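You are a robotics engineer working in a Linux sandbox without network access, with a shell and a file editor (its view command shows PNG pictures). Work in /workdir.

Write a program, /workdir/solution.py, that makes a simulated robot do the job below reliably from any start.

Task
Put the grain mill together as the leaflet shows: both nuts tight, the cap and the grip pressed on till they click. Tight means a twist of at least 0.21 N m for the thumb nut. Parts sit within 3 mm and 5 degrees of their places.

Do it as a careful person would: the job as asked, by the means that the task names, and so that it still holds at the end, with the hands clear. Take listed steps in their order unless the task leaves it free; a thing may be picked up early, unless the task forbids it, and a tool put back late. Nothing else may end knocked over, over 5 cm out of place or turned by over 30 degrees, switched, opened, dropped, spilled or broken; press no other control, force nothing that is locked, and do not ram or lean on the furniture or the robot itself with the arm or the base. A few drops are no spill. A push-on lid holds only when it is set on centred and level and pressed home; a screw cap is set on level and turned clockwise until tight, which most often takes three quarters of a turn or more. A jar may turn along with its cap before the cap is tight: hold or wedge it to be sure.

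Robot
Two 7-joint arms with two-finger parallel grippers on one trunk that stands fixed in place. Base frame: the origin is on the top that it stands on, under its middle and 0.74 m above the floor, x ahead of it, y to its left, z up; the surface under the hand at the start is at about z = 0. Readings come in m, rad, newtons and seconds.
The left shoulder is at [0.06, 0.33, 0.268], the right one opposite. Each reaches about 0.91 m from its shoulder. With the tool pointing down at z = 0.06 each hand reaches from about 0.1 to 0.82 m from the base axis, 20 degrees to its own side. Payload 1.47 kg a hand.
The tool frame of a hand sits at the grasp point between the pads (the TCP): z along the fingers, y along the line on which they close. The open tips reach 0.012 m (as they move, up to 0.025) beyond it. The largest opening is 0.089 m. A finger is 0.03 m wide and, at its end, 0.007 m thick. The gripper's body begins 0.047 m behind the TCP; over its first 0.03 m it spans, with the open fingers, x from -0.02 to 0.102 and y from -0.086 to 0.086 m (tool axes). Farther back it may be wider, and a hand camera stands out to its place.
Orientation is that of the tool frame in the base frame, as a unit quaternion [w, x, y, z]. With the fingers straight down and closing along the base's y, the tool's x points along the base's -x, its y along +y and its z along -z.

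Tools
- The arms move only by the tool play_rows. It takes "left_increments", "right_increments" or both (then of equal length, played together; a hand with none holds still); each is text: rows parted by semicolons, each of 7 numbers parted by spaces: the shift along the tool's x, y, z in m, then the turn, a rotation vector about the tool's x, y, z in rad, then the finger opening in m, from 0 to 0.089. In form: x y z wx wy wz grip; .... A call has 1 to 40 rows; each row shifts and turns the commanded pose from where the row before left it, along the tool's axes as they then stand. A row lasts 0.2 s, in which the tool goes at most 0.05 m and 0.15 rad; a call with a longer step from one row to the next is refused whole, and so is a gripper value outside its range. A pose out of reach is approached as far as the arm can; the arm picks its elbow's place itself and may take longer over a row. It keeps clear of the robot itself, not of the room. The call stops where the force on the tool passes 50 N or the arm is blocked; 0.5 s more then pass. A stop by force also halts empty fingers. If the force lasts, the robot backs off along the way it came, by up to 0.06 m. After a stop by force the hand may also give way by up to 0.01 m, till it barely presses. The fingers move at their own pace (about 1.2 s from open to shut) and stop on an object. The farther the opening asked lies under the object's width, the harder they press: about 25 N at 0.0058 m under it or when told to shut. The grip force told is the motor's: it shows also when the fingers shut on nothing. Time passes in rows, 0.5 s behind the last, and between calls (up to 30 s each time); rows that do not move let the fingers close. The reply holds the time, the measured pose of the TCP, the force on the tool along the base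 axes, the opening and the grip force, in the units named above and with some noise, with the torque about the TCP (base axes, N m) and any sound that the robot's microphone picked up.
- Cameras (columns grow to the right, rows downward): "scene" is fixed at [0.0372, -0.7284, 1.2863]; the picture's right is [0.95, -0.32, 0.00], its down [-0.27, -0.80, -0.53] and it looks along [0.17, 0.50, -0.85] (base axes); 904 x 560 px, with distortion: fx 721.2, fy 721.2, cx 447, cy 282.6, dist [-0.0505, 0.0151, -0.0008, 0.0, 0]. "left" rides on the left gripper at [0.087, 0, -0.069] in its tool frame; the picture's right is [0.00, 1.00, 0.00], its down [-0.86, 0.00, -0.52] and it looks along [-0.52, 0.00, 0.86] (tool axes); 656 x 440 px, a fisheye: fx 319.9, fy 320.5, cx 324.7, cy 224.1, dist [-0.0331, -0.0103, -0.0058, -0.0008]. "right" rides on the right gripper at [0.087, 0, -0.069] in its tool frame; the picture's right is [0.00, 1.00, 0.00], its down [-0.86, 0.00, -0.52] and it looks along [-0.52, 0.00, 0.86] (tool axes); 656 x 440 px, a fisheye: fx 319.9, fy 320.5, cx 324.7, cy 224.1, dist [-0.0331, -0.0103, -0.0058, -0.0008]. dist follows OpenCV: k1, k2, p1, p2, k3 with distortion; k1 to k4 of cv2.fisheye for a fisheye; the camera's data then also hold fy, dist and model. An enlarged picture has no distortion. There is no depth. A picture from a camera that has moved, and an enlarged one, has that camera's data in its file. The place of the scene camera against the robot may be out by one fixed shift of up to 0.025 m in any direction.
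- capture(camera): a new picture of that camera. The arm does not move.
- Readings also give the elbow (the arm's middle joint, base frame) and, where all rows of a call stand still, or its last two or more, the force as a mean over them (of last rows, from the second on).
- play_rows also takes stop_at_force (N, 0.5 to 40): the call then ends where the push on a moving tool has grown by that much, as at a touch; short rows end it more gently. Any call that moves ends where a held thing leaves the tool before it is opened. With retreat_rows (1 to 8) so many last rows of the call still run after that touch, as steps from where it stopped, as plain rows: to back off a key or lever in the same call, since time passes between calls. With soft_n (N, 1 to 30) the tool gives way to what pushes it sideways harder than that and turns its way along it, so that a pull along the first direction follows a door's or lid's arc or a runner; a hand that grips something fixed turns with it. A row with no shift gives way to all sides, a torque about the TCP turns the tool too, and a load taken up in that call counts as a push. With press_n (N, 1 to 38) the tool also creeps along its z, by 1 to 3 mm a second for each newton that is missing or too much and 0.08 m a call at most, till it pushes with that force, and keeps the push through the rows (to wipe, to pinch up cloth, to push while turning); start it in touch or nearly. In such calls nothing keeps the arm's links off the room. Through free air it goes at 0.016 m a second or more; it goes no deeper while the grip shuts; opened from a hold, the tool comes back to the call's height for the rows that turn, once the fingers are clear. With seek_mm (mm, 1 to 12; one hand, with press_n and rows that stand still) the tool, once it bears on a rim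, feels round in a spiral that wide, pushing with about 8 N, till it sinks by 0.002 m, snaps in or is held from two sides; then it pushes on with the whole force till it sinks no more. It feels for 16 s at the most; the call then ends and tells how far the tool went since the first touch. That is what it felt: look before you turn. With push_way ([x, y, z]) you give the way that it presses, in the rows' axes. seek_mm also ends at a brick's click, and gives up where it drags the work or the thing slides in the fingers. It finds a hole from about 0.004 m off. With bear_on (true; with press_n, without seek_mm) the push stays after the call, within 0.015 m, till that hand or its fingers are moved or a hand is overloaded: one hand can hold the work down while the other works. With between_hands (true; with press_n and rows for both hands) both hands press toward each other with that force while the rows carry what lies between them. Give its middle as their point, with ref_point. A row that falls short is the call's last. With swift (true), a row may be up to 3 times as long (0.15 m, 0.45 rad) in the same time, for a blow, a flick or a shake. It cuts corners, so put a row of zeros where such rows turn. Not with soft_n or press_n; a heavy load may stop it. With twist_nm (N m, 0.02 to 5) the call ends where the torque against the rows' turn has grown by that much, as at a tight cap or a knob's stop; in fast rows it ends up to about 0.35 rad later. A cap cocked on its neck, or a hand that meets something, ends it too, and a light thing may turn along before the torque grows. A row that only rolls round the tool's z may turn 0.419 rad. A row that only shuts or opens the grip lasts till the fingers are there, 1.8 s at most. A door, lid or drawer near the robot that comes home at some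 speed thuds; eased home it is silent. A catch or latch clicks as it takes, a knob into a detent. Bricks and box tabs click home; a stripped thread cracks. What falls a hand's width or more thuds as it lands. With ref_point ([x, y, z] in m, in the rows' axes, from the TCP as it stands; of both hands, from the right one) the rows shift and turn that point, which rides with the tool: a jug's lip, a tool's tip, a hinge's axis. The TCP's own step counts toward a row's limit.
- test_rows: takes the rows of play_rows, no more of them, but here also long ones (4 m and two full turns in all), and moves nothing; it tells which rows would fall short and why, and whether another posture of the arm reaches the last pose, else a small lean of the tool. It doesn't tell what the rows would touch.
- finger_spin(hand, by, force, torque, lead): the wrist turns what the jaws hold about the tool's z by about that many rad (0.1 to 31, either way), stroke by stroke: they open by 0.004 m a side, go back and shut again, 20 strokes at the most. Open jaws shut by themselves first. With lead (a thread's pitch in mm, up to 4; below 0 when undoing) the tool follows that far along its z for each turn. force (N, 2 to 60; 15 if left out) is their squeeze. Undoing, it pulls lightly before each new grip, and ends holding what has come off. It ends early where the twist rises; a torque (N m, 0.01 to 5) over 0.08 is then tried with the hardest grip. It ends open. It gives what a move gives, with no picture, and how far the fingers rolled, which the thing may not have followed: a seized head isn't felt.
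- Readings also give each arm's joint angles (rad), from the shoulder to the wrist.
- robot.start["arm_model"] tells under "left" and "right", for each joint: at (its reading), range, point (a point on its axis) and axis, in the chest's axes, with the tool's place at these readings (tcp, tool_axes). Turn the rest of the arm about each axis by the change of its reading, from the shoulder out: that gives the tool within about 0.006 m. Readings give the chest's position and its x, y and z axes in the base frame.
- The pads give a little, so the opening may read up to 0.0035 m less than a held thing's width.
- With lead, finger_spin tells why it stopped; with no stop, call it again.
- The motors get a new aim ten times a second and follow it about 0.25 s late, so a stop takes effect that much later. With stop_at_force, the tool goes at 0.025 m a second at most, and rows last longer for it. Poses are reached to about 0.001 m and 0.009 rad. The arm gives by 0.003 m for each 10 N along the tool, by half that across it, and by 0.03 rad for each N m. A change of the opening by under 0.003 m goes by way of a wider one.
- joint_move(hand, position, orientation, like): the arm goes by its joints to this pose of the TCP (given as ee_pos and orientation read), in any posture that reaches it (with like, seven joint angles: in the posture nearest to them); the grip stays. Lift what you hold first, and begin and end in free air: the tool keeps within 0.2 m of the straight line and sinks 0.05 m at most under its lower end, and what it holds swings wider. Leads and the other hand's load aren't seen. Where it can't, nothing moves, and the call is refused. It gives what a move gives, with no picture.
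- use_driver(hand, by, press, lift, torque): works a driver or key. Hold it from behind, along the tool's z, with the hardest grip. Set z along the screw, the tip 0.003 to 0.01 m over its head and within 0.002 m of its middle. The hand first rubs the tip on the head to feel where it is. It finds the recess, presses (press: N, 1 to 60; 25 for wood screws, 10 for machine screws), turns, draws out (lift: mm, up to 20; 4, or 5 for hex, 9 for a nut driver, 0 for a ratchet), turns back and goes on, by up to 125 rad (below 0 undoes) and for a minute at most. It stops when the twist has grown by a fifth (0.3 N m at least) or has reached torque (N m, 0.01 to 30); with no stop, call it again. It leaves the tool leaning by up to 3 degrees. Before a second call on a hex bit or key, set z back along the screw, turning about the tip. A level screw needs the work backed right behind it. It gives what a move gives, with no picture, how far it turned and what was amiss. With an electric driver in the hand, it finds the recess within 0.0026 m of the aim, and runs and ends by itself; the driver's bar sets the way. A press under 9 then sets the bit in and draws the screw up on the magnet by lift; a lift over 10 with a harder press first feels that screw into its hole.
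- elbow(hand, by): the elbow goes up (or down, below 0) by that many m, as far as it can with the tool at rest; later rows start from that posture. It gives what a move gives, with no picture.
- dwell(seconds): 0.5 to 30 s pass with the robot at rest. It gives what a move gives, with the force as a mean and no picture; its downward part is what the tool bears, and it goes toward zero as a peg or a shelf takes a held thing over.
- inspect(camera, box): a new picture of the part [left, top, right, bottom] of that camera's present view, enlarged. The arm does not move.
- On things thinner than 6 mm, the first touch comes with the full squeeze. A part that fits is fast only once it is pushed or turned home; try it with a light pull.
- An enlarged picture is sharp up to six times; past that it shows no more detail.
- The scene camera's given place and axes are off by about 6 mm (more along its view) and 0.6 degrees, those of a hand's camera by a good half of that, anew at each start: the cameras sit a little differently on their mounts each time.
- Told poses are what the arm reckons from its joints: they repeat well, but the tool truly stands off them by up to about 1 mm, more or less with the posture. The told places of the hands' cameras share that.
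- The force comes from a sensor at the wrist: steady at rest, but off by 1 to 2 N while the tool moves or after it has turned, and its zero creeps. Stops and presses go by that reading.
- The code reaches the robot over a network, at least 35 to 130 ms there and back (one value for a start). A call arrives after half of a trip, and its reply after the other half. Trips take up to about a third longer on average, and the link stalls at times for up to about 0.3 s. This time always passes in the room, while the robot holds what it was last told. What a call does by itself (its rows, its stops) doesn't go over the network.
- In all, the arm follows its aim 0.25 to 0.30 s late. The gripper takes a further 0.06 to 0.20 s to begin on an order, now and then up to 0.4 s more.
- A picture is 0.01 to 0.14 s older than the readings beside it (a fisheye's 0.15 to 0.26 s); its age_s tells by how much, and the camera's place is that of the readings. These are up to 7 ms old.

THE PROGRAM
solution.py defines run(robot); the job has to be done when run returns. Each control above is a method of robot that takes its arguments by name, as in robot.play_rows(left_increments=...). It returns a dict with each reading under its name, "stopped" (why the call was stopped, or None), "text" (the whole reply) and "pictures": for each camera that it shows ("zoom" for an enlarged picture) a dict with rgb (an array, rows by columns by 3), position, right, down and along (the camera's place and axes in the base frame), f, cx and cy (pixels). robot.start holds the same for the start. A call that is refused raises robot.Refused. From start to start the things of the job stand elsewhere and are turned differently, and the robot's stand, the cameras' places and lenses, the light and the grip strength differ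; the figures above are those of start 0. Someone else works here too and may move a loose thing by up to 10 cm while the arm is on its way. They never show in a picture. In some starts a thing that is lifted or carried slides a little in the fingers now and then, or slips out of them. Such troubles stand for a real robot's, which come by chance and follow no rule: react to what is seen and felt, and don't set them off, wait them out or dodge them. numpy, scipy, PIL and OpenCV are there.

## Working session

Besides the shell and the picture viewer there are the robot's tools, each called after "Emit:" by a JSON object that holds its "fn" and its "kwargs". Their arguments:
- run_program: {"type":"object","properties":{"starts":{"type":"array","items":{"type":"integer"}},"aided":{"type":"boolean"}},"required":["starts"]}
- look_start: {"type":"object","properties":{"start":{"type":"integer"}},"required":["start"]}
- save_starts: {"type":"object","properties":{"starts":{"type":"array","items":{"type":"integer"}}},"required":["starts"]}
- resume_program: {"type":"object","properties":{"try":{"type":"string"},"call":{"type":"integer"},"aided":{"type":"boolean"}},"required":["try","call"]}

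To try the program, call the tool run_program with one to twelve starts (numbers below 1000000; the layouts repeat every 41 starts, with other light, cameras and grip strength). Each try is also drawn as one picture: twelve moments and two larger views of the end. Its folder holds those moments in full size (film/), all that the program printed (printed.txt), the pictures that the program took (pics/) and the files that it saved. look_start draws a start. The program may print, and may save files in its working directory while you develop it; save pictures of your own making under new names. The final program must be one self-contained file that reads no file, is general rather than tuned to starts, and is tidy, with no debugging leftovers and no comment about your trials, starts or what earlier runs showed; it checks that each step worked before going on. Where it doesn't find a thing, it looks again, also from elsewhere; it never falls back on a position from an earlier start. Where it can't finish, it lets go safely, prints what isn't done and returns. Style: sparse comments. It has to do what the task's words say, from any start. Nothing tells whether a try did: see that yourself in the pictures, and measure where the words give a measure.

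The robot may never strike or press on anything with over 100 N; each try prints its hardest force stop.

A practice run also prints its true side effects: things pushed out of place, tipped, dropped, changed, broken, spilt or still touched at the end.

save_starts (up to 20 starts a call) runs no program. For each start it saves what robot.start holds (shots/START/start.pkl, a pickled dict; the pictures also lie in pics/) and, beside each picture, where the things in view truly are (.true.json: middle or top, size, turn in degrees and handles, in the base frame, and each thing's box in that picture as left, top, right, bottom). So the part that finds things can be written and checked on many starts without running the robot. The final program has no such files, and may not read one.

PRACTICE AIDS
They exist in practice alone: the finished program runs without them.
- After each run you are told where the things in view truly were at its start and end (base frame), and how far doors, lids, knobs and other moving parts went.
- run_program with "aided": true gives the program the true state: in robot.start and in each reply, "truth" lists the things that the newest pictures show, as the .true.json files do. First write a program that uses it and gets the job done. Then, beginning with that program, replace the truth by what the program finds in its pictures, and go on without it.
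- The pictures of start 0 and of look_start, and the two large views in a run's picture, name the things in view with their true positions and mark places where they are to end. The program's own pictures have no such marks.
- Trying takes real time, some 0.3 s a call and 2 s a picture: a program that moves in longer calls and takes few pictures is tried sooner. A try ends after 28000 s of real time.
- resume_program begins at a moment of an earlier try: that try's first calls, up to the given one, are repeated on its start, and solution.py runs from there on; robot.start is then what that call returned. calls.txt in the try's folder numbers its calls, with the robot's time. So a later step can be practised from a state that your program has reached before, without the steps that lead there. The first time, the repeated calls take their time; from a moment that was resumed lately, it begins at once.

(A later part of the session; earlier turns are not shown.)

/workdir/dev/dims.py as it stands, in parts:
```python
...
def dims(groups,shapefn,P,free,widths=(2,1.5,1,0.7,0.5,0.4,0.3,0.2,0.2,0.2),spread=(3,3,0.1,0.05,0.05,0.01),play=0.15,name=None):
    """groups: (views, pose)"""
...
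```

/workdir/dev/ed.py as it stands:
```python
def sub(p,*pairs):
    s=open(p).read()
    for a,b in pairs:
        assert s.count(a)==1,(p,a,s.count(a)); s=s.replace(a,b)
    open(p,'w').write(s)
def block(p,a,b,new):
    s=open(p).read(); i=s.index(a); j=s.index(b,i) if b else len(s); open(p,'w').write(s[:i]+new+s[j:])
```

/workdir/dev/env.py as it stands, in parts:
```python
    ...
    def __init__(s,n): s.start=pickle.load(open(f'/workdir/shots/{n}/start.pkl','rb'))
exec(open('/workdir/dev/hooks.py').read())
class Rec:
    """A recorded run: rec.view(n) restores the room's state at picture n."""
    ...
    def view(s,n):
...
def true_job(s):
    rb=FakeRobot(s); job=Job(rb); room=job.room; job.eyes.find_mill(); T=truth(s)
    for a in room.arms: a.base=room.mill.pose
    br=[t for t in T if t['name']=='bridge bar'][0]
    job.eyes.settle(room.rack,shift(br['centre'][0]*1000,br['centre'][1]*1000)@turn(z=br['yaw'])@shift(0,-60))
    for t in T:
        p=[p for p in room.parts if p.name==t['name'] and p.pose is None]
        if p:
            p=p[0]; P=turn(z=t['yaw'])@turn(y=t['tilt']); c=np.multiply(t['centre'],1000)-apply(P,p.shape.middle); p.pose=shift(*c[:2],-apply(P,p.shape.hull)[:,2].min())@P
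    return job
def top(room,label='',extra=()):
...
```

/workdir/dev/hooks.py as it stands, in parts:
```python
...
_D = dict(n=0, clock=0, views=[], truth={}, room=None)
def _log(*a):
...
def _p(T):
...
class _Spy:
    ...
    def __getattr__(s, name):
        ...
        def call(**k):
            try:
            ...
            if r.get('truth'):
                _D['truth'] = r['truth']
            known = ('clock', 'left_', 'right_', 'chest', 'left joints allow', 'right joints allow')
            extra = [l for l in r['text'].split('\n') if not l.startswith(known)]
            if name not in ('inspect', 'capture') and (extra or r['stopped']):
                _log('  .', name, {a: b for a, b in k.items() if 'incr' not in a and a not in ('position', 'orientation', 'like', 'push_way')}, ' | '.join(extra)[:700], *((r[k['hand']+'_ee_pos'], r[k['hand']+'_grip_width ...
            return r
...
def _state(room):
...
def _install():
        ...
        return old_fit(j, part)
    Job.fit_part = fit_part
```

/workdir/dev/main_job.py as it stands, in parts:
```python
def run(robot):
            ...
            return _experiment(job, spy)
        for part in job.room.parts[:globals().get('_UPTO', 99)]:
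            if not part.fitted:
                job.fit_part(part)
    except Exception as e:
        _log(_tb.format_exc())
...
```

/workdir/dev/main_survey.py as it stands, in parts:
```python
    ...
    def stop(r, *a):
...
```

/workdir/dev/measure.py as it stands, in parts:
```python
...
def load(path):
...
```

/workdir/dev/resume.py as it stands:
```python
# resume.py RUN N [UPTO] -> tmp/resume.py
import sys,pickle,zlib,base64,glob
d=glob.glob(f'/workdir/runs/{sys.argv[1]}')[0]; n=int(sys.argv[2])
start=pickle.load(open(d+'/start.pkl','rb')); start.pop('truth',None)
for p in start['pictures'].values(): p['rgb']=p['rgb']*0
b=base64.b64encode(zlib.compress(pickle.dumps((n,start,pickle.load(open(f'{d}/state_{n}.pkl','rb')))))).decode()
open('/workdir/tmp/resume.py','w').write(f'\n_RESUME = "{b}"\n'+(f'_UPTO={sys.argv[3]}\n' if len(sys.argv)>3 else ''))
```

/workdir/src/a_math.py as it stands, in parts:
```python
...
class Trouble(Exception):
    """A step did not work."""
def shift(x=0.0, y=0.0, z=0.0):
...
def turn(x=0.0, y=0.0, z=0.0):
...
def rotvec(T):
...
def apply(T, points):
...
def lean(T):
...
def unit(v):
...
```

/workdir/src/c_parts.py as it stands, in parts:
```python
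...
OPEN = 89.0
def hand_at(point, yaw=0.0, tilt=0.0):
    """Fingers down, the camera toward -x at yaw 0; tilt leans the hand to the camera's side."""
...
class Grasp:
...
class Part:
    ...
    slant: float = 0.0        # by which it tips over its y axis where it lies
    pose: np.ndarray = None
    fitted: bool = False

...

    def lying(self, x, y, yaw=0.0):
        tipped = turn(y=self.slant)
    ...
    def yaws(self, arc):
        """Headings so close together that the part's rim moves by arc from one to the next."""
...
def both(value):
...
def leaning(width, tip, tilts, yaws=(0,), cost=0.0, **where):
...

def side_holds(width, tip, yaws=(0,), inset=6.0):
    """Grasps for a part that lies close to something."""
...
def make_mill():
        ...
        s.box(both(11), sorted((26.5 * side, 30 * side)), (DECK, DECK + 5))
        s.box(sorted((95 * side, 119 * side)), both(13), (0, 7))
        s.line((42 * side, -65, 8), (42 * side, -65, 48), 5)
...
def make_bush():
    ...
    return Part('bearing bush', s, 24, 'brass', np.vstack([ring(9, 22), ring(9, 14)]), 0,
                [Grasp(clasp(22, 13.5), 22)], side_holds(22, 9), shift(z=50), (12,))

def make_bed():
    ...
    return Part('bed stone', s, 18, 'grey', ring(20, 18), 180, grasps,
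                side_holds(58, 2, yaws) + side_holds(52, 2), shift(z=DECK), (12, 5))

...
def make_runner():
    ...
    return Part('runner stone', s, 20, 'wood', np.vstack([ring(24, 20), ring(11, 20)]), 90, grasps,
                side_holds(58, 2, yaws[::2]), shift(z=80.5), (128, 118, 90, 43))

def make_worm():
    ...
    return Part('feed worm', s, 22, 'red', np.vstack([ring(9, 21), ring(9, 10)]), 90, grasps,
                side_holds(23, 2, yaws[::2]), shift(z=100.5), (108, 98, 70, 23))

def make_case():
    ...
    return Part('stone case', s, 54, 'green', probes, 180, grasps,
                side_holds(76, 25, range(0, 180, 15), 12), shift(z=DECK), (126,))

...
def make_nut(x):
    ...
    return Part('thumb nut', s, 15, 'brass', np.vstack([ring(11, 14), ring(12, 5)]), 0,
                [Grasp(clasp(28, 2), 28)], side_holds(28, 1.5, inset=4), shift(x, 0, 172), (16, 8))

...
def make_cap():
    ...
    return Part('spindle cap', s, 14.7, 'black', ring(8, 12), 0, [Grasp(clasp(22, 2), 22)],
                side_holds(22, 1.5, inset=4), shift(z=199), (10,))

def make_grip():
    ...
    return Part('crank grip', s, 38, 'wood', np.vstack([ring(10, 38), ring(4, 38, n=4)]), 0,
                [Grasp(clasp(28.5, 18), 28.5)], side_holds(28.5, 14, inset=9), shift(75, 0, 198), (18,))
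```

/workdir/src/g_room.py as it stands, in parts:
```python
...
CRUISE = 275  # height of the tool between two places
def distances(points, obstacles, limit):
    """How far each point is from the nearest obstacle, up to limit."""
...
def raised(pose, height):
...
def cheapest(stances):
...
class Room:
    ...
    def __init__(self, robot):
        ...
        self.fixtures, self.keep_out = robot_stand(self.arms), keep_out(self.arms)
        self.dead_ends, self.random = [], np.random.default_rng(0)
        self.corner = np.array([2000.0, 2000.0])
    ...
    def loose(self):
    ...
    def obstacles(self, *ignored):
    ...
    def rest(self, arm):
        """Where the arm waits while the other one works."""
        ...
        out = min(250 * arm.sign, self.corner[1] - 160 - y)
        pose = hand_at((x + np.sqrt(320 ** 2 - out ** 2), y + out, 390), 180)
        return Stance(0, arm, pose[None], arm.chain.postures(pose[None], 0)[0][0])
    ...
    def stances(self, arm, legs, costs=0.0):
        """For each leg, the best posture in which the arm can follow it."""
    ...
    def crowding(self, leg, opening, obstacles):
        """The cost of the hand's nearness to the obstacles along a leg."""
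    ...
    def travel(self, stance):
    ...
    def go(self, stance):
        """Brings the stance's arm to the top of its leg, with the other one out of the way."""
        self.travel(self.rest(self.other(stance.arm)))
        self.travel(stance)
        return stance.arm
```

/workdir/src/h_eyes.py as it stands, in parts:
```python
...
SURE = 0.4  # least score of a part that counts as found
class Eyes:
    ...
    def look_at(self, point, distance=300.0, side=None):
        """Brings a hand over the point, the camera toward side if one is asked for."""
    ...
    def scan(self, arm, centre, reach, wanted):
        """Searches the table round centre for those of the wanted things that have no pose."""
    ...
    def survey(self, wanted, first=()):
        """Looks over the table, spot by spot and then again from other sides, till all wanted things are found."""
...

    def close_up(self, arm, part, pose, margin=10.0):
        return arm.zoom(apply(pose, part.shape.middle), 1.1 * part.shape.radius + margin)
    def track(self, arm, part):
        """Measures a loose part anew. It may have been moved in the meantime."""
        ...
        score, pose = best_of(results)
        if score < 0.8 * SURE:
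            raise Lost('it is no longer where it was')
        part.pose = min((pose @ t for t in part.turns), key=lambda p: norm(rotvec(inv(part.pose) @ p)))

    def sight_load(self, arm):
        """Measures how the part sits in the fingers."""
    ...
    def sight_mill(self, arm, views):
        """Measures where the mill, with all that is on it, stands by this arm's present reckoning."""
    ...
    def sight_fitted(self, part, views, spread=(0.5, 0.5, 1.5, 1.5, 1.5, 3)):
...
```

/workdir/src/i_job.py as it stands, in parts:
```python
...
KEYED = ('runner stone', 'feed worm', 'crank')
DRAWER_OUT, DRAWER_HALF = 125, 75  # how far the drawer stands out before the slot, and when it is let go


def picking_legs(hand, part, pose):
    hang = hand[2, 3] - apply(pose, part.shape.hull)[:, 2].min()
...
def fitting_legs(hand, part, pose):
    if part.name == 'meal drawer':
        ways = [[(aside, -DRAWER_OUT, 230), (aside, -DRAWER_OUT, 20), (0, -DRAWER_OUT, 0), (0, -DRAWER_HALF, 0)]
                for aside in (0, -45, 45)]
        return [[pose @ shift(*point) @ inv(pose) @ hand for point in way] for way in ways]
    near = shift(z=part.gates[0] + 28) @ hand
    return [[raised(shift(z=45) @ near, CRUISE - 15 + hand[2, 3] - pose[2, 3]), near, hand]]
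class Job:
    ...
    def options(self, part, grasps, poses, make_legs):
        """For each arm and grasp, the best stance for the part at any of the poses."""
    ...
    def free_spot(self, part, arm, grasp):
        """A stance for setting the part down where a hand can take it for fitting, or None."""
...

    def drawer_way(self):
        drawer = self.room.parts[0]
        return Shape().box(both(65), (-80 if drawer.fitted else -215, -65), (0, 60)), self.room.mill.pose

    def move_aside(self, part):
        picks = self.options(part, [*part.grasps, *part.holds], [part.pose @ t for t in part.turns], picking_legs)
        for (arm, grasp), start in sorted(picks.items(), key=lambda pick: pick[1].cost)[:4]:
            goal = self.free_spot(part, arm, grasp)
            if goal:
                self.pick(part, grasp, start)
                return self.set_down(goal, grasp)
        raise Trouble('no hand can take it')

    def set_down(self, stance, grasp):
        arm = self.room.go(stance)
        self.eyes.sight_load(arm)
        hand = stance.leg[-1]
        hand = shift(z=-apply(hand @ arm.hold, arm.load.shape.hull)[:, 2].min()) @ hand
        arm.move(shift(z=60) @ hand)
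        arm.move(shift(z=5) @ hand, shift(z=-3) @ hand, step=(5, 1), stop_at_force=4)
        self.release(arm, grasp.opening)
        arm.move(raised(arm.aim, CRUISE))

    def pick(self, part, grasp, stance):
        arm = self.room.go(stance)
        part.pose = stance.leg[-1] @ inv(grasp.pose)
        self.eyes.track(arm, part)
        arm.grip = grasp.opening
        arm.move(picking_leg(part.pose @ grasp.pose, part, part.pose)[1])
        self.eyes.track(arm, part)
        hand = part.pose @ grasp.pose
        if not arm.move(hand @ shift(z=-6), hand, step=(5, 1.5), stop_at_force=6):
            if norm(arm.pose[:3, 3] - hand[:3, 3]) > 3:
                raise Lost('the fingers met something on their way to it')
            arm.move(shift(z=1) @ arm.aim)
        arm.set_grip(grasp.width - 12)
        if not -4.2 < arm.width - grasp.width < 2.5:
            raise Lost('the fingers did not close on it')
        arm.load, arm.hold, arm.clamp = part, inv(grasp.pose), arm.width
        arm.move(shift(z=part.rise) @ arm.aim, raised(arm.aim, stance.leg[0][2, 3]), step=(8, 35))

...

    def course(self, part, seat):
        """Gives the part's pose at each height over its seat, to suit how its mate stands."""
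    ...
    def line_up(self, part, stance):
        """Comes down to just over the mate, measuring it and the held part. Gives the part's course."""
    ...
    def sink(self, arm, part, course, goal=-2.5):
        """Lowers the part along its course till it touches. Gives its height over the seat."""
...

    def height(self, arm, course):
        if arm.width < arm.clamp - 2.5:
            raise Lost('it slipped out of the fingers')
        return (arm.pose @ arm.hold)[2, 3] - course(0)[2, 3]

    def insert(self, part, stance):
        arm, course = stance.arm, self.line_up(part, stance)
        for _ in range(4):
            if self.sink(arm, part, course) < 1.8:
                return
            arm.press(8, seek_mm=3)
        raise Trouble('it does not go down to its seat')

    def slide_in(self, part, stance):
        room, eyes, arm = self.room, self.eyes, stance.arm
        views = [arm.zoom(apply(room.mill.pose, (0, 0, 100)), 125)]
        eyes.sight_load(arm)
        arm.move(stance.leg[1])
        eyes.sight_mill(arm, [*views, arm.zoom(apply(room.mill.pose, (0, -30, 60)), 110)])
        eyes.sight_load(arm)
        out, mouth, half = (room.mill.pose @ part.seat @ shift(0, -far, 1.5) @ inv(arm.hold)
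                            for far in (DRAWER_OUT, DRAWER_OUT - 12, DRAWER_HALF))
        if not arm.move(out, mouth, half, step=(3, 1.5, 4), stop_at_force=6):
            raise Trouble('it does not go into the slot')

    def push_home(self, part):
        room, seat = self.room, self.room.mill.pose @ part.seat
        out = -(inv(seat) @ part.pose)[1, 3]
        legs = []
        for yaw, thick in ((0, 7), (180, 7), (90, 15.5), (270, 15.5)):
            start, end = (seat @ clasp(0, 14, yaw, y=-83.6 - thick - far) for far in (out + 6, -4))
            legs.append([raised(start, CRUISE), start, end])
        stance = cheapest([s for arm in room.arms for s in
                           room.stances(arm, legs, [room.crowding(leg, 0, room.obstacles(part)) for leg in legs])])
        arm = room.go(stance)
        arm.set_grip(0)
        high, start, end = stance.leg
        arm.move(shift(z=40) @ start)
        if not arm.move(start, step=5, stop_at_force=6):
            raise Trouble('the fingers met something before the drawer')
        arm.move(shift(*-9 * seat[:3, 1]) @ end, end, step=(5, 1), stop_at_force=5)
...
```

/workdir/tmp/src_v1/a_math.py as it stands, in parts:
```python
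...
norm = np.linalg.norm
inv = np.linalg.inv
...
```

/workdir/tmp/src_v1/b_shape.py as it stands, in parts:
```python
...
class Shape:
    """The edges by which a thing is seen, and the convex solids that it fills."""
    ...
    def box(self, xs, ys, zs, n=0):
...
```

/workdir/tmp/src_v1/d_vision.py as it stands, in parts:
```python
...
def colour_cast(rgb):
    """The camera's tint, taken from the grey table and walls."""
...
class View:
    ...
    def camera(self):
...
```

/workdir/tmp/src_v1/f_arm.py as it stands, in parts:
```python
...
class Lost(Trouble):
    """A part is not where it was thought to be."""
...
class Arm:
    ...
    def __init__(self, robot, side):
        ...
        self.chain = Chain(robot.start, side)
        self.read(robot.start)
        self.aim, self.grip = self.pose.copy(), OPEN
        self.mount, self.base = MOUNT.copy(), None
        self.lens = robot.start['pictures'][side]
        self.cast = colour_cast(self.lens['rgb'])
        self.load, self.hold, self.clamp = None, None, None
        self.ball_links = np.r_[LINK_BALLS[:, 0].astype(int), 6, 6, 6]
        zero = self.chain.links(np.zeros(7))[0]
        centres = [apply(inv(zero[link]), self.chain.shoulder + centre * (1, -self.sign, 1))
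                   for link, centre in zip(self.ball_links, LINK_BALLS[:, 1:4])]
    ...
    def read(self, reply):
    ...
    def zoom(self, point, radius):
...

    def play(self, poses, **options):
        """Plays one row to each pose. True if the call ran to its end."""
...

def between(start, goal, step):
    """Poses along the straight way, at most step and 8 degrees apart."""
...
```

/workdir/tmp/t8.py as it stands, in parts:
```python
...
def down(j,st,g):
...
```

View /workdir/tmp/a.png

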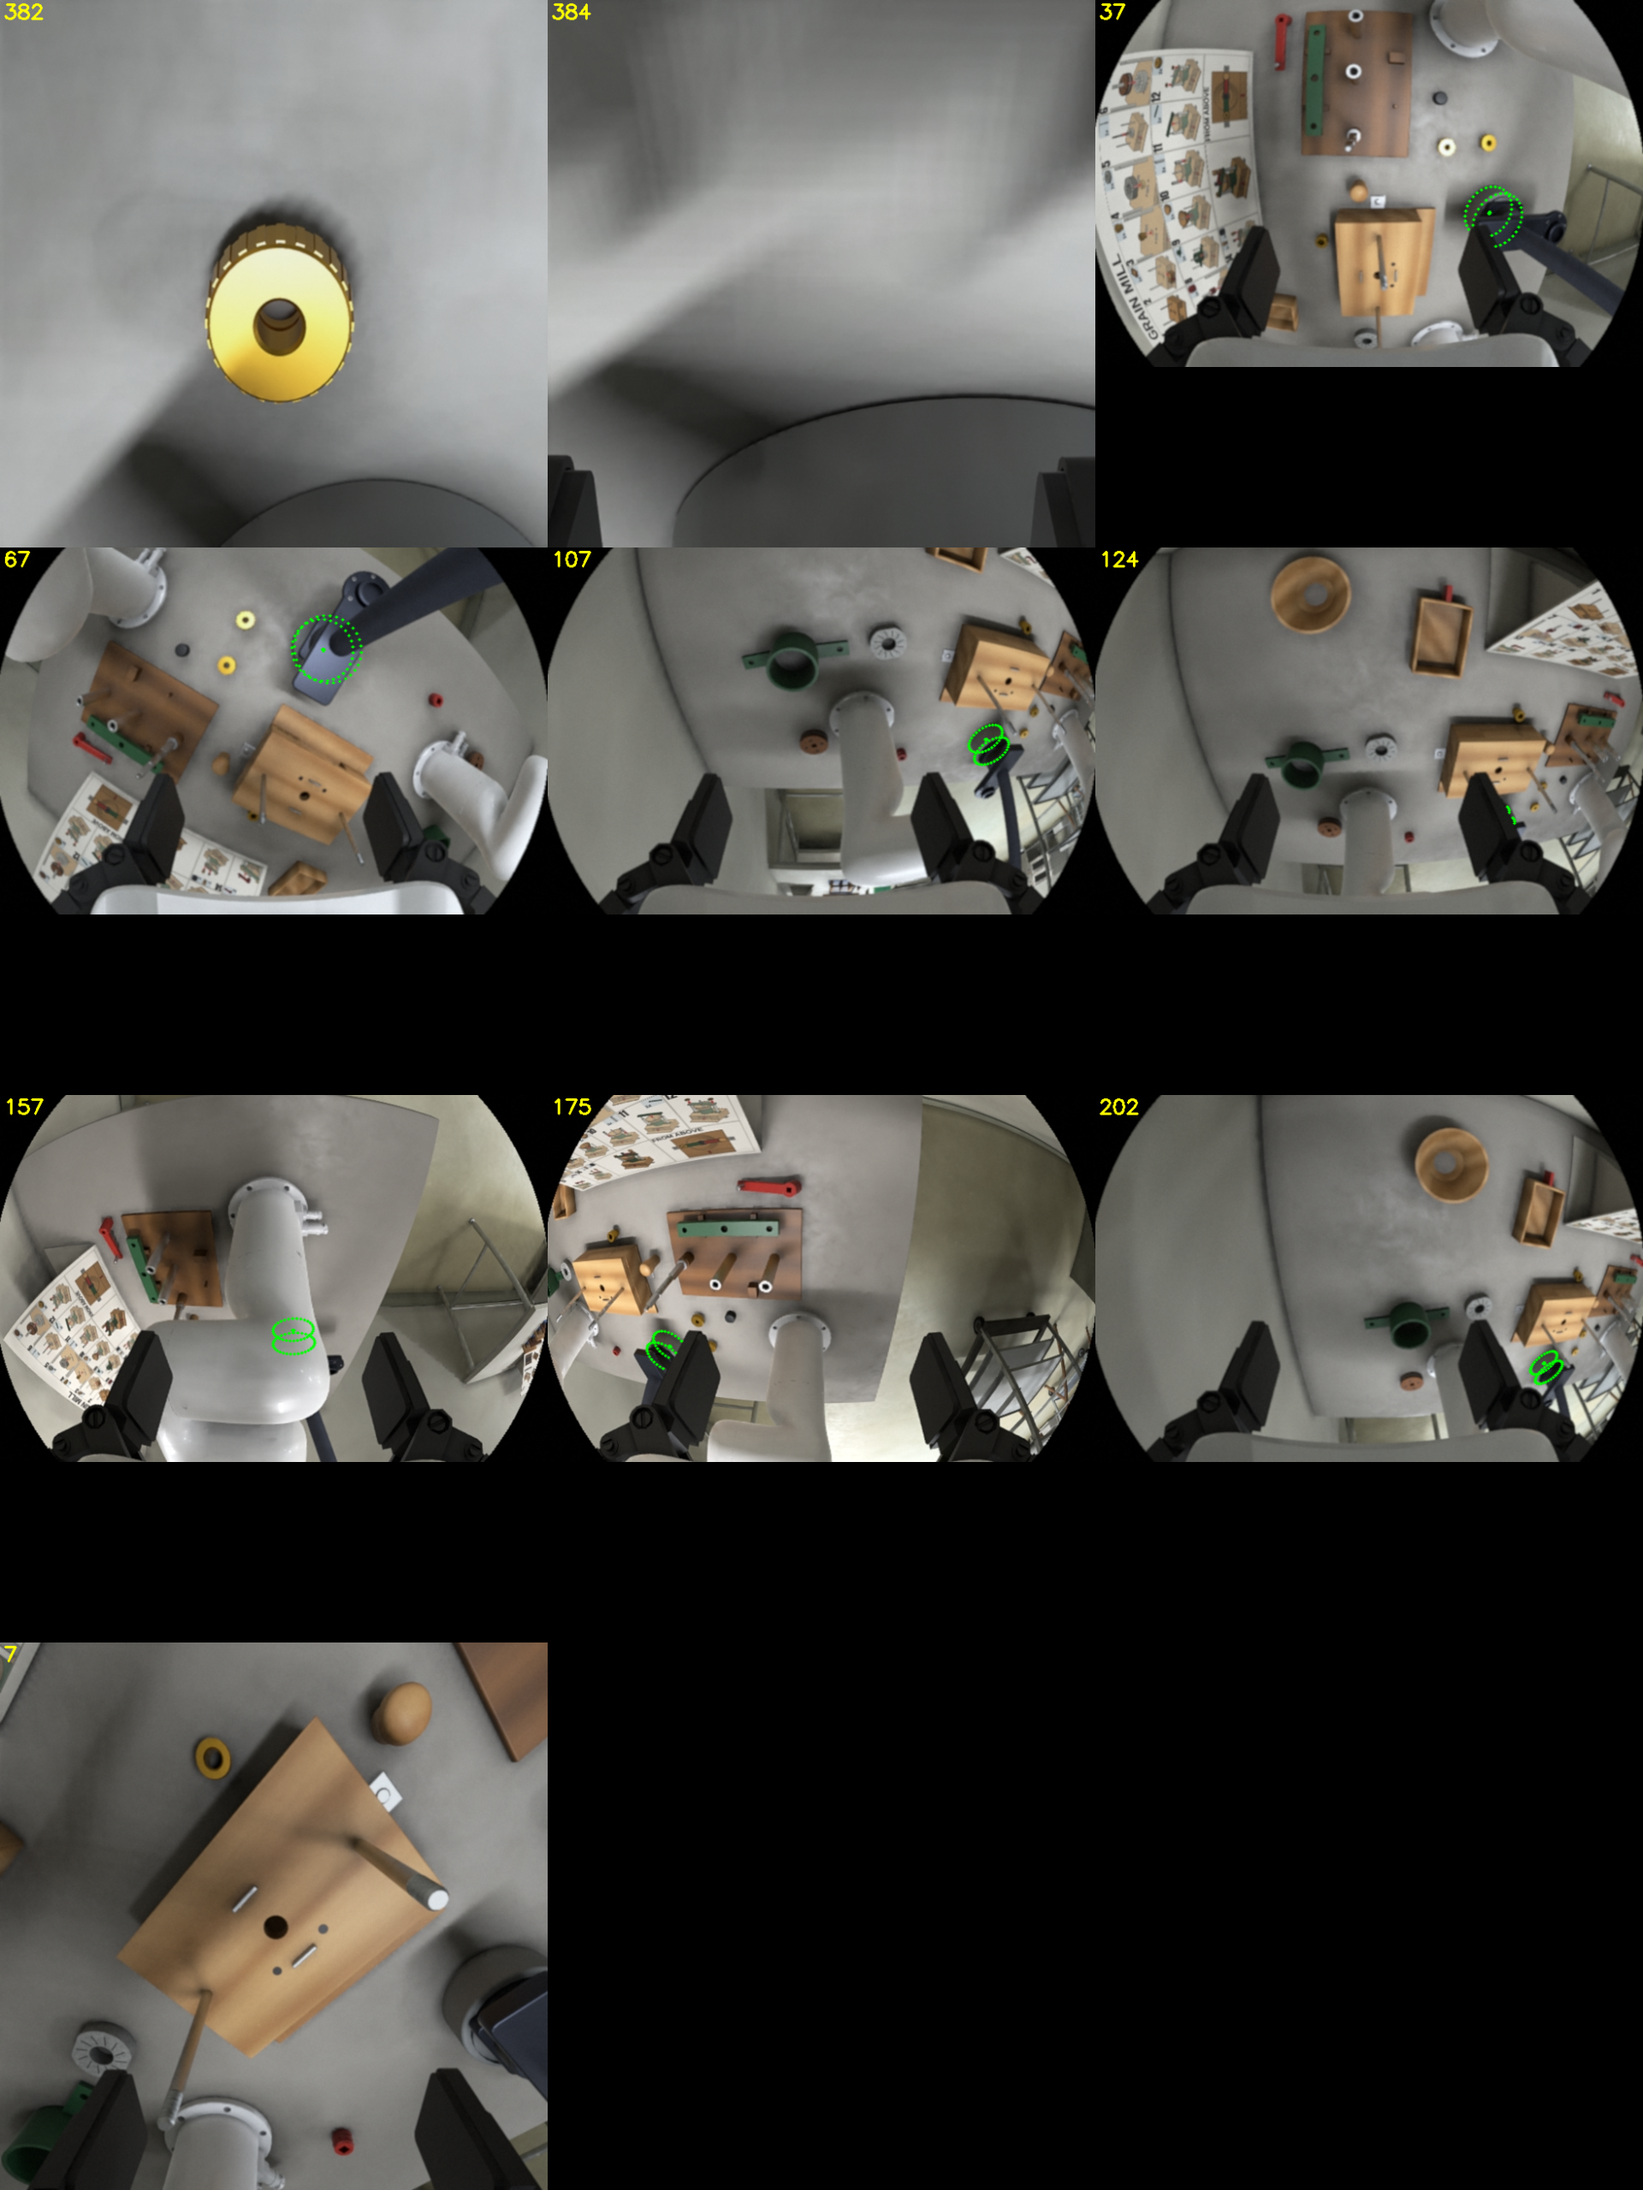

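```bash
cd /workdir && cat > tmp/m6.py <<'E'
exec(open('/workdir/dev/dims.py').read())
def hit(v,u,w,z):
    l=v.lens; d=v.camera[:3,:3]@np.array([(u-l['cx'])/l['f'],(w-l['cy'])/l['f'],1]); e=v.camera[:3,3]; return e+d*(z-e[2])/d[2]
r=Rec('009_start0'); v=r.view(384); k=v.size[0]/553
print([round(float(norm(hit(v,(u-553)*k,w*k,0)[:2])),1) for u,w in ((980,400),(800,425),(683,510),(1100,412))])
r=Rec('007_start3'); v=r.view(7); st=r.v[max(r.v)]['state']; v.arm.mount=st['arms'][0]['mount']; B=st['arms'][0]['base']; k=v.size[0]/553; print(_p(B))
for z in (0,3): print([apply(inv(B),hit(v,u*k,(w-1659)*k,z)).round(1) for u,w in ((387,1791),(406,1813),(394,1831))])
E
python tmp/m6.py; python - <<'E'
exec(open('dev/ed.py').read())
block('src/c_parts.py','def side_holds','RODS =','''def side_holds(width, tip, top, yaws=(0,)):
    """Grasps for a part that lies close to something; its sides are upright from tip to top."""
    holds = leaning(width, tip, [0], yaws)
    for tilt, (share, cost) in itertools.product((-20, 20, -40, 40, -58), ((0.3, 0), (0.65, 2))):
        inset = min(32 * share, share * (top - tip) / np.tan(np.radians(abs(tilt))))
        holds += leaning(width, tip, [tilt], yaws, cost, inset=inset)
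    return holds


''')
sub('src/c_parts.py',("side_holds(22, 9)","side_holds(22, 8, 23)"),("side_holds(58, 2, yaws) + side_holds(52, 2)","side_holds(58, 2, 16, yaws) + side_holds(52, 2, 16)"),
("side_holds(58, 2, yaws[::2])","side_holds(58, 2, 18, range(0, 90, 15))"),("side_holds(23, 2, yaws[::2])","side_holds(23, 3, 21, range(0, 90, 15))"),
("side_holds(76, 25, range(0, 180, 15), 12)","side_holds(76, 22, 50, range(0, 180, 15))"),("side_holds(28, 1.5, inset=4)","side_holds(28, 1.5, 14)"),
("side_holds(22, 1.5, inset=4)","side_holds(22, 1.5, 14.7)"),("side_holds(28.5, 14, inset=9)","side_holds(28.5, 14, 34)"),
("s.box(sorted((95 * side, 119 * side)), both(13), (0, 7))","s.box(sorted((95 * side, 117 * side)), both(11), (0, 4))"))
sub('src/g_room.py',("pose = hand_at((x + np.sqrt(320 ** 2 - out ** 2), y + out, 390), 180)","pose = hand_at((x + 210, y + out, 460 - 0.25 * abs(out)), 180)"))
E
```

```text
[48.5, 49.7, 50.1, 48.5]Traceback (most recent call last):
  File "/workdir/tmp/m6.py", line 6, in <module>
    r=Rec('007_start3'); v=r.view(7); st=r.v[max(r.v)]['state']; v.arm.mount=st['arms'][0]['mount']; B=st['arms'][0]['base']; k=v.size[0]/553; print(_p(B))
                                                                                                       ~~~~~~~~~~~~~^^^^^^^^
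KeyError: 'base'
```

```bash
cd /workdir && python - <<'E'
exec(open('dev/ed.py').read())
sub('src/c_parts.py',("    pose: np.ndarray = None\n","    pose: np.ndarray = None   # None while it is missing\n    last: np.ndarray = None   # where it was before it went missing\n"),
("""    def lying(""","""    def lose(self):
        if self.pose is not None:
            self.last, self.pose, self.fitted = self.pose, None, False

    def lying("""))
sub('src/f_arm.py',("""        self.read(robot.start)
        self.aim, self.grip = self.pose.copy(), OPEN
""","""        self.load, self.hold, self.clamp = None, None, None
        self.read(robot.start)
        self.aim, self.grip, self.trail = self.pose.copy(), OPEN, []
"""),("""        self.cast = colour_cast(self.lens['rgb'])
        self.load, self.hold, self.clamp = None, None, None
""","""        self.cast = colour_cast(self.lens['rgb'])
"""))
block('src/f_arm.py','    def play','def between','''    def arrive(self, aim):
        """Notes where a call has left the hand, and whether it still has its load."""
        self.aim = aim if norm(aim[:3, 3] - self.pose[:3, 3]) < 5 else self.pose.copy()
        if self.load:
            self.load.pose = self.pose @ self.hold
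            if self.width < self.clamp - 3:
                self.load.lose()
                self.load = None
                raise Lost('it slipped out of the fingers')

    def rows(self, poses):
        steps = [inv(a) @ b for a, b in zip([self.aim, *poses], poses)]
        rows = [(*step[:3, 3] / 1000, *np.radians(rotvec(step)), self.grip / 1000) for step in steps]
        return {self.side + '_increments': ';'.join(' '.join(f'{value:.6f}' for value in row) for row in rows)}

    def line(self, goals, step):
        poses = [self.aim]
        for goal, length in zip(goals, np.broadcast_to(step, len(goals))):
            poses += between(poses[-1], goal, length)
        return poses[1:]

    def reaches(self, *goals):
        return 'fall short' not in self.robot.test_rows(**self.rows(self.line(goals, 30)[:40]))['text']

    def play(self, poses, **options):
        """Plays one row to each pose. False if a touch that was waited for ended the call."""
        self.trail.append(self.aim)
        self.read(self.robot.play_rows(**self.rows(poses), **options))
        stopped = self.reply['stopped']
        if 'press_n' in options:
            self.arrive(self.pose.copy())
        elif stopped:
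            self.arrive(min([self.aim, *self.line(poses, 0.2)], key=lambda pose: norm(pose - self.pose)))
        else:
            self.arrive(poses[-1])
        if (stopped and not options) or 'out of reach' in self.reply['text'] and self.aim is not poses[-1]:
            raise Trouble(f'the {self.side} arm was held up')
        return not stopped

    def move(self, *goals, step=35.0, **options):
        return self.follow(self.line(goals, step), **options)

    def follow(self, poses, **options):
        first = (len(poses) - 1) % 40 + 1
        return all(self.play(poses[max(0, end - 40):end], **options) for end in range(first, len(poses) + 1, 40))

    def retreat(self):
        """Goes back up the way it came down."""
        for pose in self.trail[::-1]:
            if pose[2, 3] > self.aim[2, 3] - 2:
                self.move(pose, step=12 if self.load else 25)
        self.trail = []

    def set_grip(self, opening):
        self.grip = float(np.clip(opening, 0, OPEN))
        self.play([self.aim])

    def press(self, force, poses=None, **options):
        """Pushes straight down while it goes through the poses."""
        self.play(poses or [self.aim] * 4, press_n=force, push_way=(-self.aim[2, :3]).tolist(), **options)

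    def spin(self, by, **options):
        self.read(self.robot.finger_spin(hand=self.side, by=by, **options))
        self.aim, self.grip = self.pose.copy(), self.width
        return self.reply['stopped']

    def swing(self, pose, q):
        quaternion = np.roll(Rotation.from_matrix(pose[:3, :3]).as_quat(), 1)
        try:
            self.read(self.robot.joint_move(hand=self.side, position=(pose[:3, 3] / 1000).tolist(),
                                            orientation=quaternion.tolist(), like=q.tolist()))
        except self.robot.Refused:
            return False
        self.trail = []
        self.arrive(self.pose.copy() if self.reply['stopped'] else pose)
        return not self.reply['stopped']


''')
block('src/i_job.py','DRAWER_OUT,','def picking_legs','''DRAWER_OUT, DRAWER_HALF = 123, 70  # how far the drawer stands out before the slot, and when it is let go
PITCH, TORQUE = 1.25, 0.3          # of the nuts, in mm and N m
TRIES = 8


''')
block('src/i_job.py',"        ways = [[(aside","    near = shift(z=part.gates","""        ways = [[shift(45 * side, -DRAWER_OUT, 230), shift(45 * side, -DRAWER_OUT - 3, 20),
                 shift(3 * side, -DRAWER_OUT - abs(side), 1.5) @ turn(z=3 * side), shift(0, -DRAWER_HALF, 1.5)]
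                for side in (0, -1, 1)]
        return [[pose @ step @ inv(pose) @ hand for step in way] for way in ways]
""")
block('src/i_job.py','    def drawer_way','    def course','''    def drawer_way(self):
        drawer = self.room.parts[0]
        return Shape().box(both(65), (-80 if drawer.fitted else -215, -65), (0, 60)), self.room.mill.pose

    def move_aside(self, part):
        """Puts the part on a better spot. False if no hand can take it."""
        picks = self.options(part, [*part.grasps, *part.holds], [part.pose @ t for t in part.turns], picking_legs)
        for (arm, grasp), start in sorted(picks.items(), key=lambda pick: pick[1].cost)[:5]:
            goal = self.free_spot(part, arm, grasp)
            if goal:
                self.pick(part, grasp, start)
                self.set_down(goal, grasp)
                return True
        return False

    def make_room(self, part):
        """Moves the part, or else the nearest of its neighbours."""
        cloud = apply(part.pose, part.shape.cloud)
        gaps = {other: distances(cloud, [(other.shape, other.pose)], 99).min() for other in self.room.loose()}
        neighbours = sorted((other for other in gaps if gaps[other] < 90 and other is not part), key=gaps.get)
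        if not any(self.move_aside(thing) for thing in (part, *neighbours) if thing.name != 'spindle'):
            raise Trouble('no hand can take it')

    def set_down(self, stance, grasp):
        arm = self.room.go(stance)
        self.eyes.sight_load(arm)
        hand = stance.leg[-1] @ inv(grasp.pose) @ inv(arm.hold)
        arm.move(stance.leg[1])
        arm.move(shift(z=5) @ hand, shift(z=-3) @ hand, step=(5, 1), stop_at_force=4)
        if norm(arm.pose[:3, 3] - hand[:3, 3]) > 6:
            self.room.dead_ends.append(stance)
            raise Lost('something lies on the spot that was meant for it')
        self.release(arm)
        arm.retreat()

    def pick(self, part, grasp, stance):
        room, arm = self.room, self.room.go(stance)
        top, near, hand = stance.leg
        part.pose, approach = hand @ inv(grasp.pose), inv(hand) @ near
        with contextlib.suppress(Lost):
            self.eyes.track(arm, part)
        hand = part.pose @ grasp.pose
        if room.crowding([hand @ approach, hand], grasp.opening, room.obstacles(part)) == np.inf \\
                or not arm.reaches(hand @ approach, hand, hand @ approach, top):
            room.dead_ends.append(stance)
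            raise Trouble('the hand cannot get at it')
        arm.grip = grasp.opening
        arm.move(hand @ approach)
        self.eyes.track(arm, part)
        hand = part.pose @ grasp.pose
        if not arm.move(hand @ shift(*6 * unit(approach[:3, 3])), hand, step=(5, 1.5), stop_at_force=6):
            if norm(arm.pose[:3, 3] - hand[:3, 3]) > 3:
                room.dead_ends.append(stance)
                raise Lost('the fingers met something on their way to it')
            arm.move(shift(z=1) @ arm.aim)
        arm.set_grip(grasp.width - 12)
        if not -4.2 < arm.width - grasp.width < 2.5:
            raise Lost('the fingers did not close on it')
        arm.load, arm.hold, arm.clamp = part, inv(grasp.pose), arm.width
        arm.move(arm.aim @ approach, top, step=(8, 35))

    def release(self, arm):
        arm.load = None
        arm.set_grip(arm.clamp + 12)
        arm.move(arm.aim @ shift(z=-45), step=10)

''')
block('src/i_job.py','    def height',None,'''    def height(self, arm, course):
        return (arm.pose @ arm.hold)[2, 3] - course(0)[2, 3]

    def lower(self, arm, part, course, goal=1.8):
        """Works the part down over its mate till it is no higher than goal."""
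        for attempt in range(6):
            if self.sink(arm, part, course) < goal:
                return
            self.eyes.sight_load(arm)
            if self.height(arm, course) < goal:
                return
            if attempt % 2 and part.period:
                swings = 5 * np.sin(np.linspace(0, 2 * np.pi, 17))
                arm.press(4, [arm.aim @ arm.hold @ turn(z=angle) @ inv(arm.hold) for angle in swings])
            else:
                arm.press(8, seek_mm=3)
        raise Trouble('it does not go down to its seat')

    def insert(self, part, stance):
        self.lower(stance.arm, part, self.line_up(part, stance))
        self.release(stance.arm)

    def slide_in(self, part, stance):
        room, eyes, arm = self.room, self.eyes, stance.arm
        way = [inv(room.mill.pose) @ hand @ arm.hold for hand in stance.leg[1:]]
        eyes.sight_mill(arm, [arm.zoom(apply(room.mill.pose, (0, 0, 100)), 125)])
        eyes.sight_load(arm)
        arm.move(shift(z=55) @ room.mill.pose @ way[0] @ inv(arm.hold))
        eyes.sight_load(arm)
        if not all(arm.move(room.mill.pose @ pose @ inv(arm.hold), step=4, stop_at_force=6) for pose in way):
            raise Trouble('it does not go into the slot')
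        self.release(arm)
        arm.retreat()

    def push_home(self, drawer):
        """Takes the drawer by its tab and pushes it to its stop."""
        room, seat = self.room, self.room.mill.pose @ drawer.seat
        legs = [[raised(drawer.pose @ tab.pose, CRUISE), drawer.pose @ tab.pose, seat @ tab.pose] for tab in drawer.holds]
        costs = [tab.cost + room.crowding(leg, tab.opening, room.obstacles(drawer)) for tab, leg in zip(drawer.holds, legs)]
        stance = cheapest([stance for arm in room.arms for stance in room.stances(arm, legs, costs)])
        arm, (_, start, end) = room.go(stance), stance.leg
        start, end = (arm.base @ inv(room.mill.pose) @ hand for hand in (shift(z=end[2, 3] - start[2, 3]) @ start, end))
        arm.grip = drawer.holds[0].opening
        arm.move(shift(z=35) @ start)
        if not arm.move(start, step=5, stop_at_force=6):
            raise Lost('the fingers met something on their way to its tab')
        arm.set_grip(0)
        arm.clamp = arm.width
        arm.move(*(shift(*far * seat[:3, 1]) @ end for far in both(4)), step=(5, 1), stop_at_force=8)
        drawer.pose = seat @ shift(0, (arm.pose - end)[:3, 3] @ seat[:3, 1])
        self.release(arm)
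        if arm.clamp < 4 or abs((inv(seat) @ drawer.pose)[1, 3]) > 3:
            raise Lost('it did not go in to its stop')
        return arm

    def screw_on(self, part, stance):
        arm, course = stance.arm, self.line_up(part, stance)
        self.lower(arm, part, course, part.gates[-1] + 2)
        arm.load = None
        tight = any(arm.spin(31, force=20, torque=TORQUE, lead=PITCH) for _ in range(8))
        part.pose = arm.pose @ arm.hold
        self.release(arm)
        if not tight:
            raise Trouble('it does not get tight')

    def click_on(self, part, stance):
        arm, course = stance.arm, self.line_up(part, stance)
        self.lower(arm, part, course, 6)
        arm.press(25, [arm.aim] * 10)
        self.eyes.sight_load(arm)
        self.release(arm)

    def confirm(self, arm, part):
        """Backs away and checks in two pictures that the part sits in its place."""
        room, views = self.room, [self.eyes.close_up(arm, part, part.pose)]
        arm.grip = OPEN
        arm.move(raised(shift(z=40) @ arm.aim, CRUISE))
        score = self.eyes.sight_fitted(part, [*views, self.eyes.close_up(arm, part, part.pose)])
        off = inv(room.mill.pose @ part.seat) @ part.pose
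        if score < 0.8 * SURE or norm(off[:3, 3]) > 5 or lean(off) > 4:
            raise Lost('it is not in its place')
        part.fitted = True

    def fit_part(self, part):
        room = self.room
        if part.name == 'meal drawer':
            for other in room.loose():
                if other is not part and distances(apply(other.pose, other.shape.cloud), [self.drawer_way()], 1).min() < 0:
                    self.move_aside(other)
        for _ in range(3):
            plan = self.plan(part, part.pose)
            if plan:
                break
            self.make_room(part)
        else:
            raise Trouble('no hand can take it to its place')
        grasp, start, goal = plan
        self.pick(part, grasp, start)
        arm = room.go(goal)
        method = {'meal drawer': self.slide_in, 'thumb nut': self.screw_on, 'spindle cap': self.click_on,
                  'crank grip': self.click_on}.get(part.name, self.insert)
        method(part, goal)
        self.confirm(self.push_home(part) if part.name == 'meal drawer' else arm, part)

    def recover(self, part, trouble):
        room = self.room
        for arm in room.arms:
            if not arm.load:
                arm.set_grip(arm.width + 12)
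            arm.retreat()
            if arm.load:
                grasp = Grasp(inv(arm.hold), arm.clamp)
                self.set_down(self.free_spot(arm.load, arm, grasp), grasp)
            arm.set_grip(OPEN)
        if isinstance(trouble, Lost):
            self.eyes.review()

    def assemble(self):
        for part in self.room.parts:
            trouble = None
            for _ in range(TRIES):
                if part.fitted:
                    break
                try:
                    if trouble:
                        self.recover(part, trouble)
                    if part.pose is None:
                        raise Lost('it was not found')
                    self.fit_part(part)
                except Trouble as error:
                    trouble = error
            if not part.fitted:
                raise Trouble(f'{part.name}: {trouble}')
''')
sub('src/h_eyes.py',("""        if score < 0.8 * SURE:
            raise Lost('it is no longer where it was')
""","""        if score < 0.8 * SURE:
            raise Lost(part, 'it is no longer where it was')
"""))
E
```

```text
(no output)
```

```bash
cd /workdir && python - <<'E'
exec(open('dev/ed.py').read())
sub('src/h_eyes.py',("raise Lost(part, 'it is","raise Lost('it is"),
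('''    def close_up(''','''    def review(self, spot):
        """Checks the loose parts round the spot, and searches for all that are missing."""
        room = self.room
        arm = self.look_at((*spot[:2], 0))
        for part in room.loose():
            if norm(part.pose[:2, 3] - spot[:2]) < 190:
                try:
                    self.track(arm, part)
                except Lost:
                    part.lose()
        missing = [part for part in room.parts if part.pose is None]
        if missing:
            self.scan(arm, spot, 190, missing)
            self.survey(missing, [part.last[:3, 3] for part in missing if part.last is not None])

    def close_up('''))
sub('src/g_room.py',("""        self.travel(stance)
        return stance.arm""","""        self.active = stance.arm
        self.travel(stance)
        return stance.arm"""),("self.dead_ends, self.random = [], np.random.default_rng(0)","self.active, self.dead_ends, self.random = self.arms[0], [], np.random.default_rng(0)"))
sub('src/i_job.py',("""    def recover(self, part, trouble):
        room = self.room
""","""    def recover(self, part, trouble):
        room, spot = self.room, self.room.active.pose[:3, 3]
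"""),("self.eyes.review()","self.eyes.review(spot)"))
sub('dev/hooks.py',("""    Job.fit_part = fit_part
""","""    Job.fit_part = fit_part
    old_rec = Job.recover
    def recover(j, part, trouble):
        _log('TROUBLE', part.name, repr(trouble), [f.name for f in _tb.extract_tb(trouble.__traceback__) if f.name != 'new'])
        _pk.dump(_state(j.room), open(f"state_{_D['n']}.pkl", 'wb'))
        return old_rec(j, part, trouble)
    Job.recover = recover
"""),("""                _D['truth'] = r['truth']
""","""                _D['truth'] = r['truth']
            if name == 'test_rows':
                'short' in r['text'] and _log('  test', r['text'][:300])
                return r
"""),("[x for x in r if not x.startswith(known)]) if",") if"))
block('dev/main_job.py',"        for part in job.room.parts[:","    except Exception","        job.assemble()\n        for arm in job.room.arms:\n            job.room.travel(job.room.rest(arm))\n")
E
python - <<'E'
import pickle
o=pickle.load(open('/workdir/runs/010_start0/probe.pkl','rb'))
print(set(r['text'][:200] for q,p,r in o if 'row 1' not in r['text'] and 'row 2' not in r['text']  and 'row 3' not in r['text']))
E
grep -c . runs/010_start0/calls.txt; tail -2 runs/010_start0/calls.txt; tail -1 runs/010_start0/log.txt | cut -c1-100
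export OMP_NUM_THREADS=1; python tmp/t8.py 1 3 5 9 0 2 4 6 7 8 > tmp/o1.txt 2>&1 & python tmp/t8.py 12 13 19 11 10 14 15 16 17 18 > tmp/o2.txt 2>&1; wait; cat tmp/o1.txt tmp/o2.txt
```

```text
{'every row is in reach'}
332
331 509.3 s test_rows
332 509.4 s test_rows
[276 508s]   swing right True [283. -87. 300.] q [ 0.84 -0.51 -0.01  2.31 -0.01  1.34 -1.38] dq 0.02
1 clear crank grip[l w28 t0 1]|crank[l w8 t22 11] 26 [51]
Traceback (most recent call last):
  File "/workdir/tmp/t8.py", line 21, in <module>
    job.move_aside(part); o.append(part.name.split()[-1]+job.note); r=job.plan(part,part.pose)
                                                         ^^^^^^^^
AttributeError: 'Job' object has no attribute 'note'
12 clear crank[l w16 t40 9]|stone[r w58 t20 3]|stone[r w58 t35 4]|feed worm dear 8 6|nut[r w28 t20 2]|cap[r w22 t40 6] 45 [58]
13 clear bed stone[l w58 t0 2]|crank[l w16 t40 12]|cap[r w22 t40 8]|grip[r w28 t40 7] 37 [53]
19 clear crank[r w16 t0 6]|worm[r w23 t20 12]|case[l w76 t0 2]|nut[l w28 t20 7] 43 [58]
11 clear crank grip[l w28 t0 4]|bush[l w22 t20 7]|case[r w76 t0 1]|nut[r w28 t40 5]|crank dear 8 1|cap[r w22 t40 12] 53 [58]
10 nut[r w28 t40 5]|crank[r w16 t36 6]|grip[r w28 t40 7] 38 [49]
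14 clear thumb nut[l w28 t0 0]|stone[r w58 t20 3]|nut[r w28 t20 7]|cap[l w22 t20 4] 45 [59]
15 clear crank[l w8 t0 6]|stone[l w58 t40 4]|nut[l w28 t20 3]|grip[r w28 t40 7] 36 [49]
16 clear bearing bush[r w22 t0 0]|clear crank[l w22 t0 1]|nut[r w28 t40 7] 36 [51]
17 clear runner stone[l w58 t0 1]|bearing bush dear 10 8|nut[l w28 t20 3]|cap[r w22 t40 7]|grip[r w28 t20 7] 48 [52]
18 clear thumb nut[r w28 t20 4]|clear spindle cap[r w22 t0 2]|stone[l w58 t40 8] 35 [46]
```

```bash
cd /workdir && sed -i 's/job.eyes.find_mill(); T=truth(s)/job.eyes.find_mill(); T=truth(s); room.mill.pose=shift(2,1)@room.mill.pose/' dev/env.py && sed -i 's/job.move_aside(part); o.append(part.name.split/job.make_room(part); o.append(part.name.split/' tmp/t8.py && grep align runs/007_start3/log.txt; export OMP_NUM_THREADS=1; python tmp/t8.py 3 5 9 0  > tmp/o1.txt 2>&1 & python tmp/t8.py 2 4 6 7 8 > tmp/o2.txt 2>&1; wait; cat tmp/o1.txt tmp/o2.txt; python dev/resume.py 009_start0 377 && ./build.sh dev/hooks.py tmp/resume.py dev/main_job.py; sed -n '376,378p' runs/009_start0/calls.txt; head -2 runs/009_start0/calls.txt
```

```text
3 meal drawer [433.03 221.91] FAIL no hand can take it|bed stone dear 12 5|cap[l w22 t20 6]|grip[r w28 t20 4] 78 [57]
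5 clear thumb nut[l w28 t0 0]|case[l w76 t20 2]|thumb nut dear 9 1|crank[r w16 t20 6]|grip[l w28 t20 6] 44 [49]
9 bush[l w22 t20 3]|nut[l w28 t20 6]|nut[r w28 t40 5]|crank[r w16 t36 11] 43 [52]
0 case[l w76 t20 3]|nut[l w28 t20 4]|nut[l w28 t40 7]|crank[r w16 t20 6] 38 [54]
2 clear spindle cap[l w22 t0 1]|stone[l w58 t20 6]|nut[r w28 t20 4]|crank dear 9 2 47 [53]
4 clear thumb nut[l w28 t0 2]|clear crank[r w22 t0 0]|cap[l w22 t20 4] 35 [55]
6 clear crank[r w8 t0 6]|bush[l w22 t20 7]|nut[r w28 t20 2]|nut[r w28 t40 7]|grip[l w28 t20 7] 44 [58]
7 clear bed stone[r w52 t0 2]|nut[l w28 t20 3]|nut[l w28 t40 7]|grip[r w28 t20 6] 42 [57]
8 clear bearing bush[r w22 t0 0]|stone[r w58 t20 5]|nut[l w28 t20 7]|grip[r w28 t20 4] 48 [59]
1742 solution.py
376 810.0 s play_rows
377 810.3 s inspect
378 815.3 s joint_move
1 4.6 s joint_move
2 6.8 s joint_movegrep: runs/007_start3/log.txt: No such file or directory
```

Emit:
{"fn": "resume_program", "kwargs": {"try": "009_start0", "call": 377, "aided": true}}

```text
start 0: the program ran to its end; ended at 1648 s after 516 calls; force stops 0; side effects: none; picture: runs/011_start0/film.png
truly, at the start (base frame, m): meal drawer middle [0.659, 0.154, 0.019], turned 140.0 degrees; bearing bush middle [0.362, 0.209, 0.012], turned 72.0 degrees; bed stone middle [0.269, 0.247, 0.009], turned -148.0 degrees; spindle middle [0.405, -0.146, 0.09], turned -96.0 degrees; runner stone middle [0.475, 0.138, 0.01], turned 87.0 degrees; feed worm middle [0.475, 0.007, 0.011], turned -63.0 degrees; stone case middle [0.279, 0.468, 0.027], turned -35.0 degrees; grain hopper middle [0.547, 0.46, 0.023], turned 159.0 degrees; bridge bar middle [0.455, -0.237, 0.026], turned -96.0 degrees; pillar middle [0.396, -0.23, 0.053], turned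 -96.0 degrees; pillar middle [0.388, -0.305, 0.053], turned -96.0 degrees; crank middle [0.203, -0.235, 0.015], turned -20.0 degrees; thumb nut middle [0.077, -0.045, 0.008], turned -91.0 degrees; thumb nut middle [0.103, -0.24, 0.008], turned 94.0 degrees; spindle cap middle [0.388, -0.424, 0.008], turned 113.0 degrees; crank grip middle [0.531, -0.23, 0.025], turned 146.0 degrees
truly, at the end (base frame, m): meal drawer middle [0.342, 0.036, 0.027], turned -90.0 degrees; spindle middle [0.358, 0.035, 0.13], turned -90.0 degrees; runner stone middle [0.358, 0.035, 0.091], turned 1.0 degrees; feed worm middle [0.357, 0.035, 0.112], turned -180.0 degrees; stone case middle [0.358, 0.034, 0.089], turned -90.0 degrees; grain hopper middle [0.358, 0.035, 0.131], turned 129.0 degrees; bridge bar middle [0.358, 0.036, 0.166], turned -90.0 degrees; pillar middle [0.358, 0.107, 0.115], turned -15.0 degrees; pillar middle [0.358, -0.036, 0.115], turned 165.0 degrees; crank middle [0.358, -0.003, 0.193], turned -90.0 degrees; thumb nut middle [0.358, -0.037, 0.179], turned 90.0 degrees; thumb nut middle [0.358, 0.107, 0.179], turned 60.0 degrees; spindle cap middle [0.358, 0.035, 0.208], turned -100.0 degrees; crank grip middle [0.531, -0.23, 0.025], turned 146.0 degrees; peg board middle [0.395, -0.231, 0.017], turned -96.0 degrees
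FAIL Trouble('spindle cap: the fingers did not close on it')
END 1445 14
```

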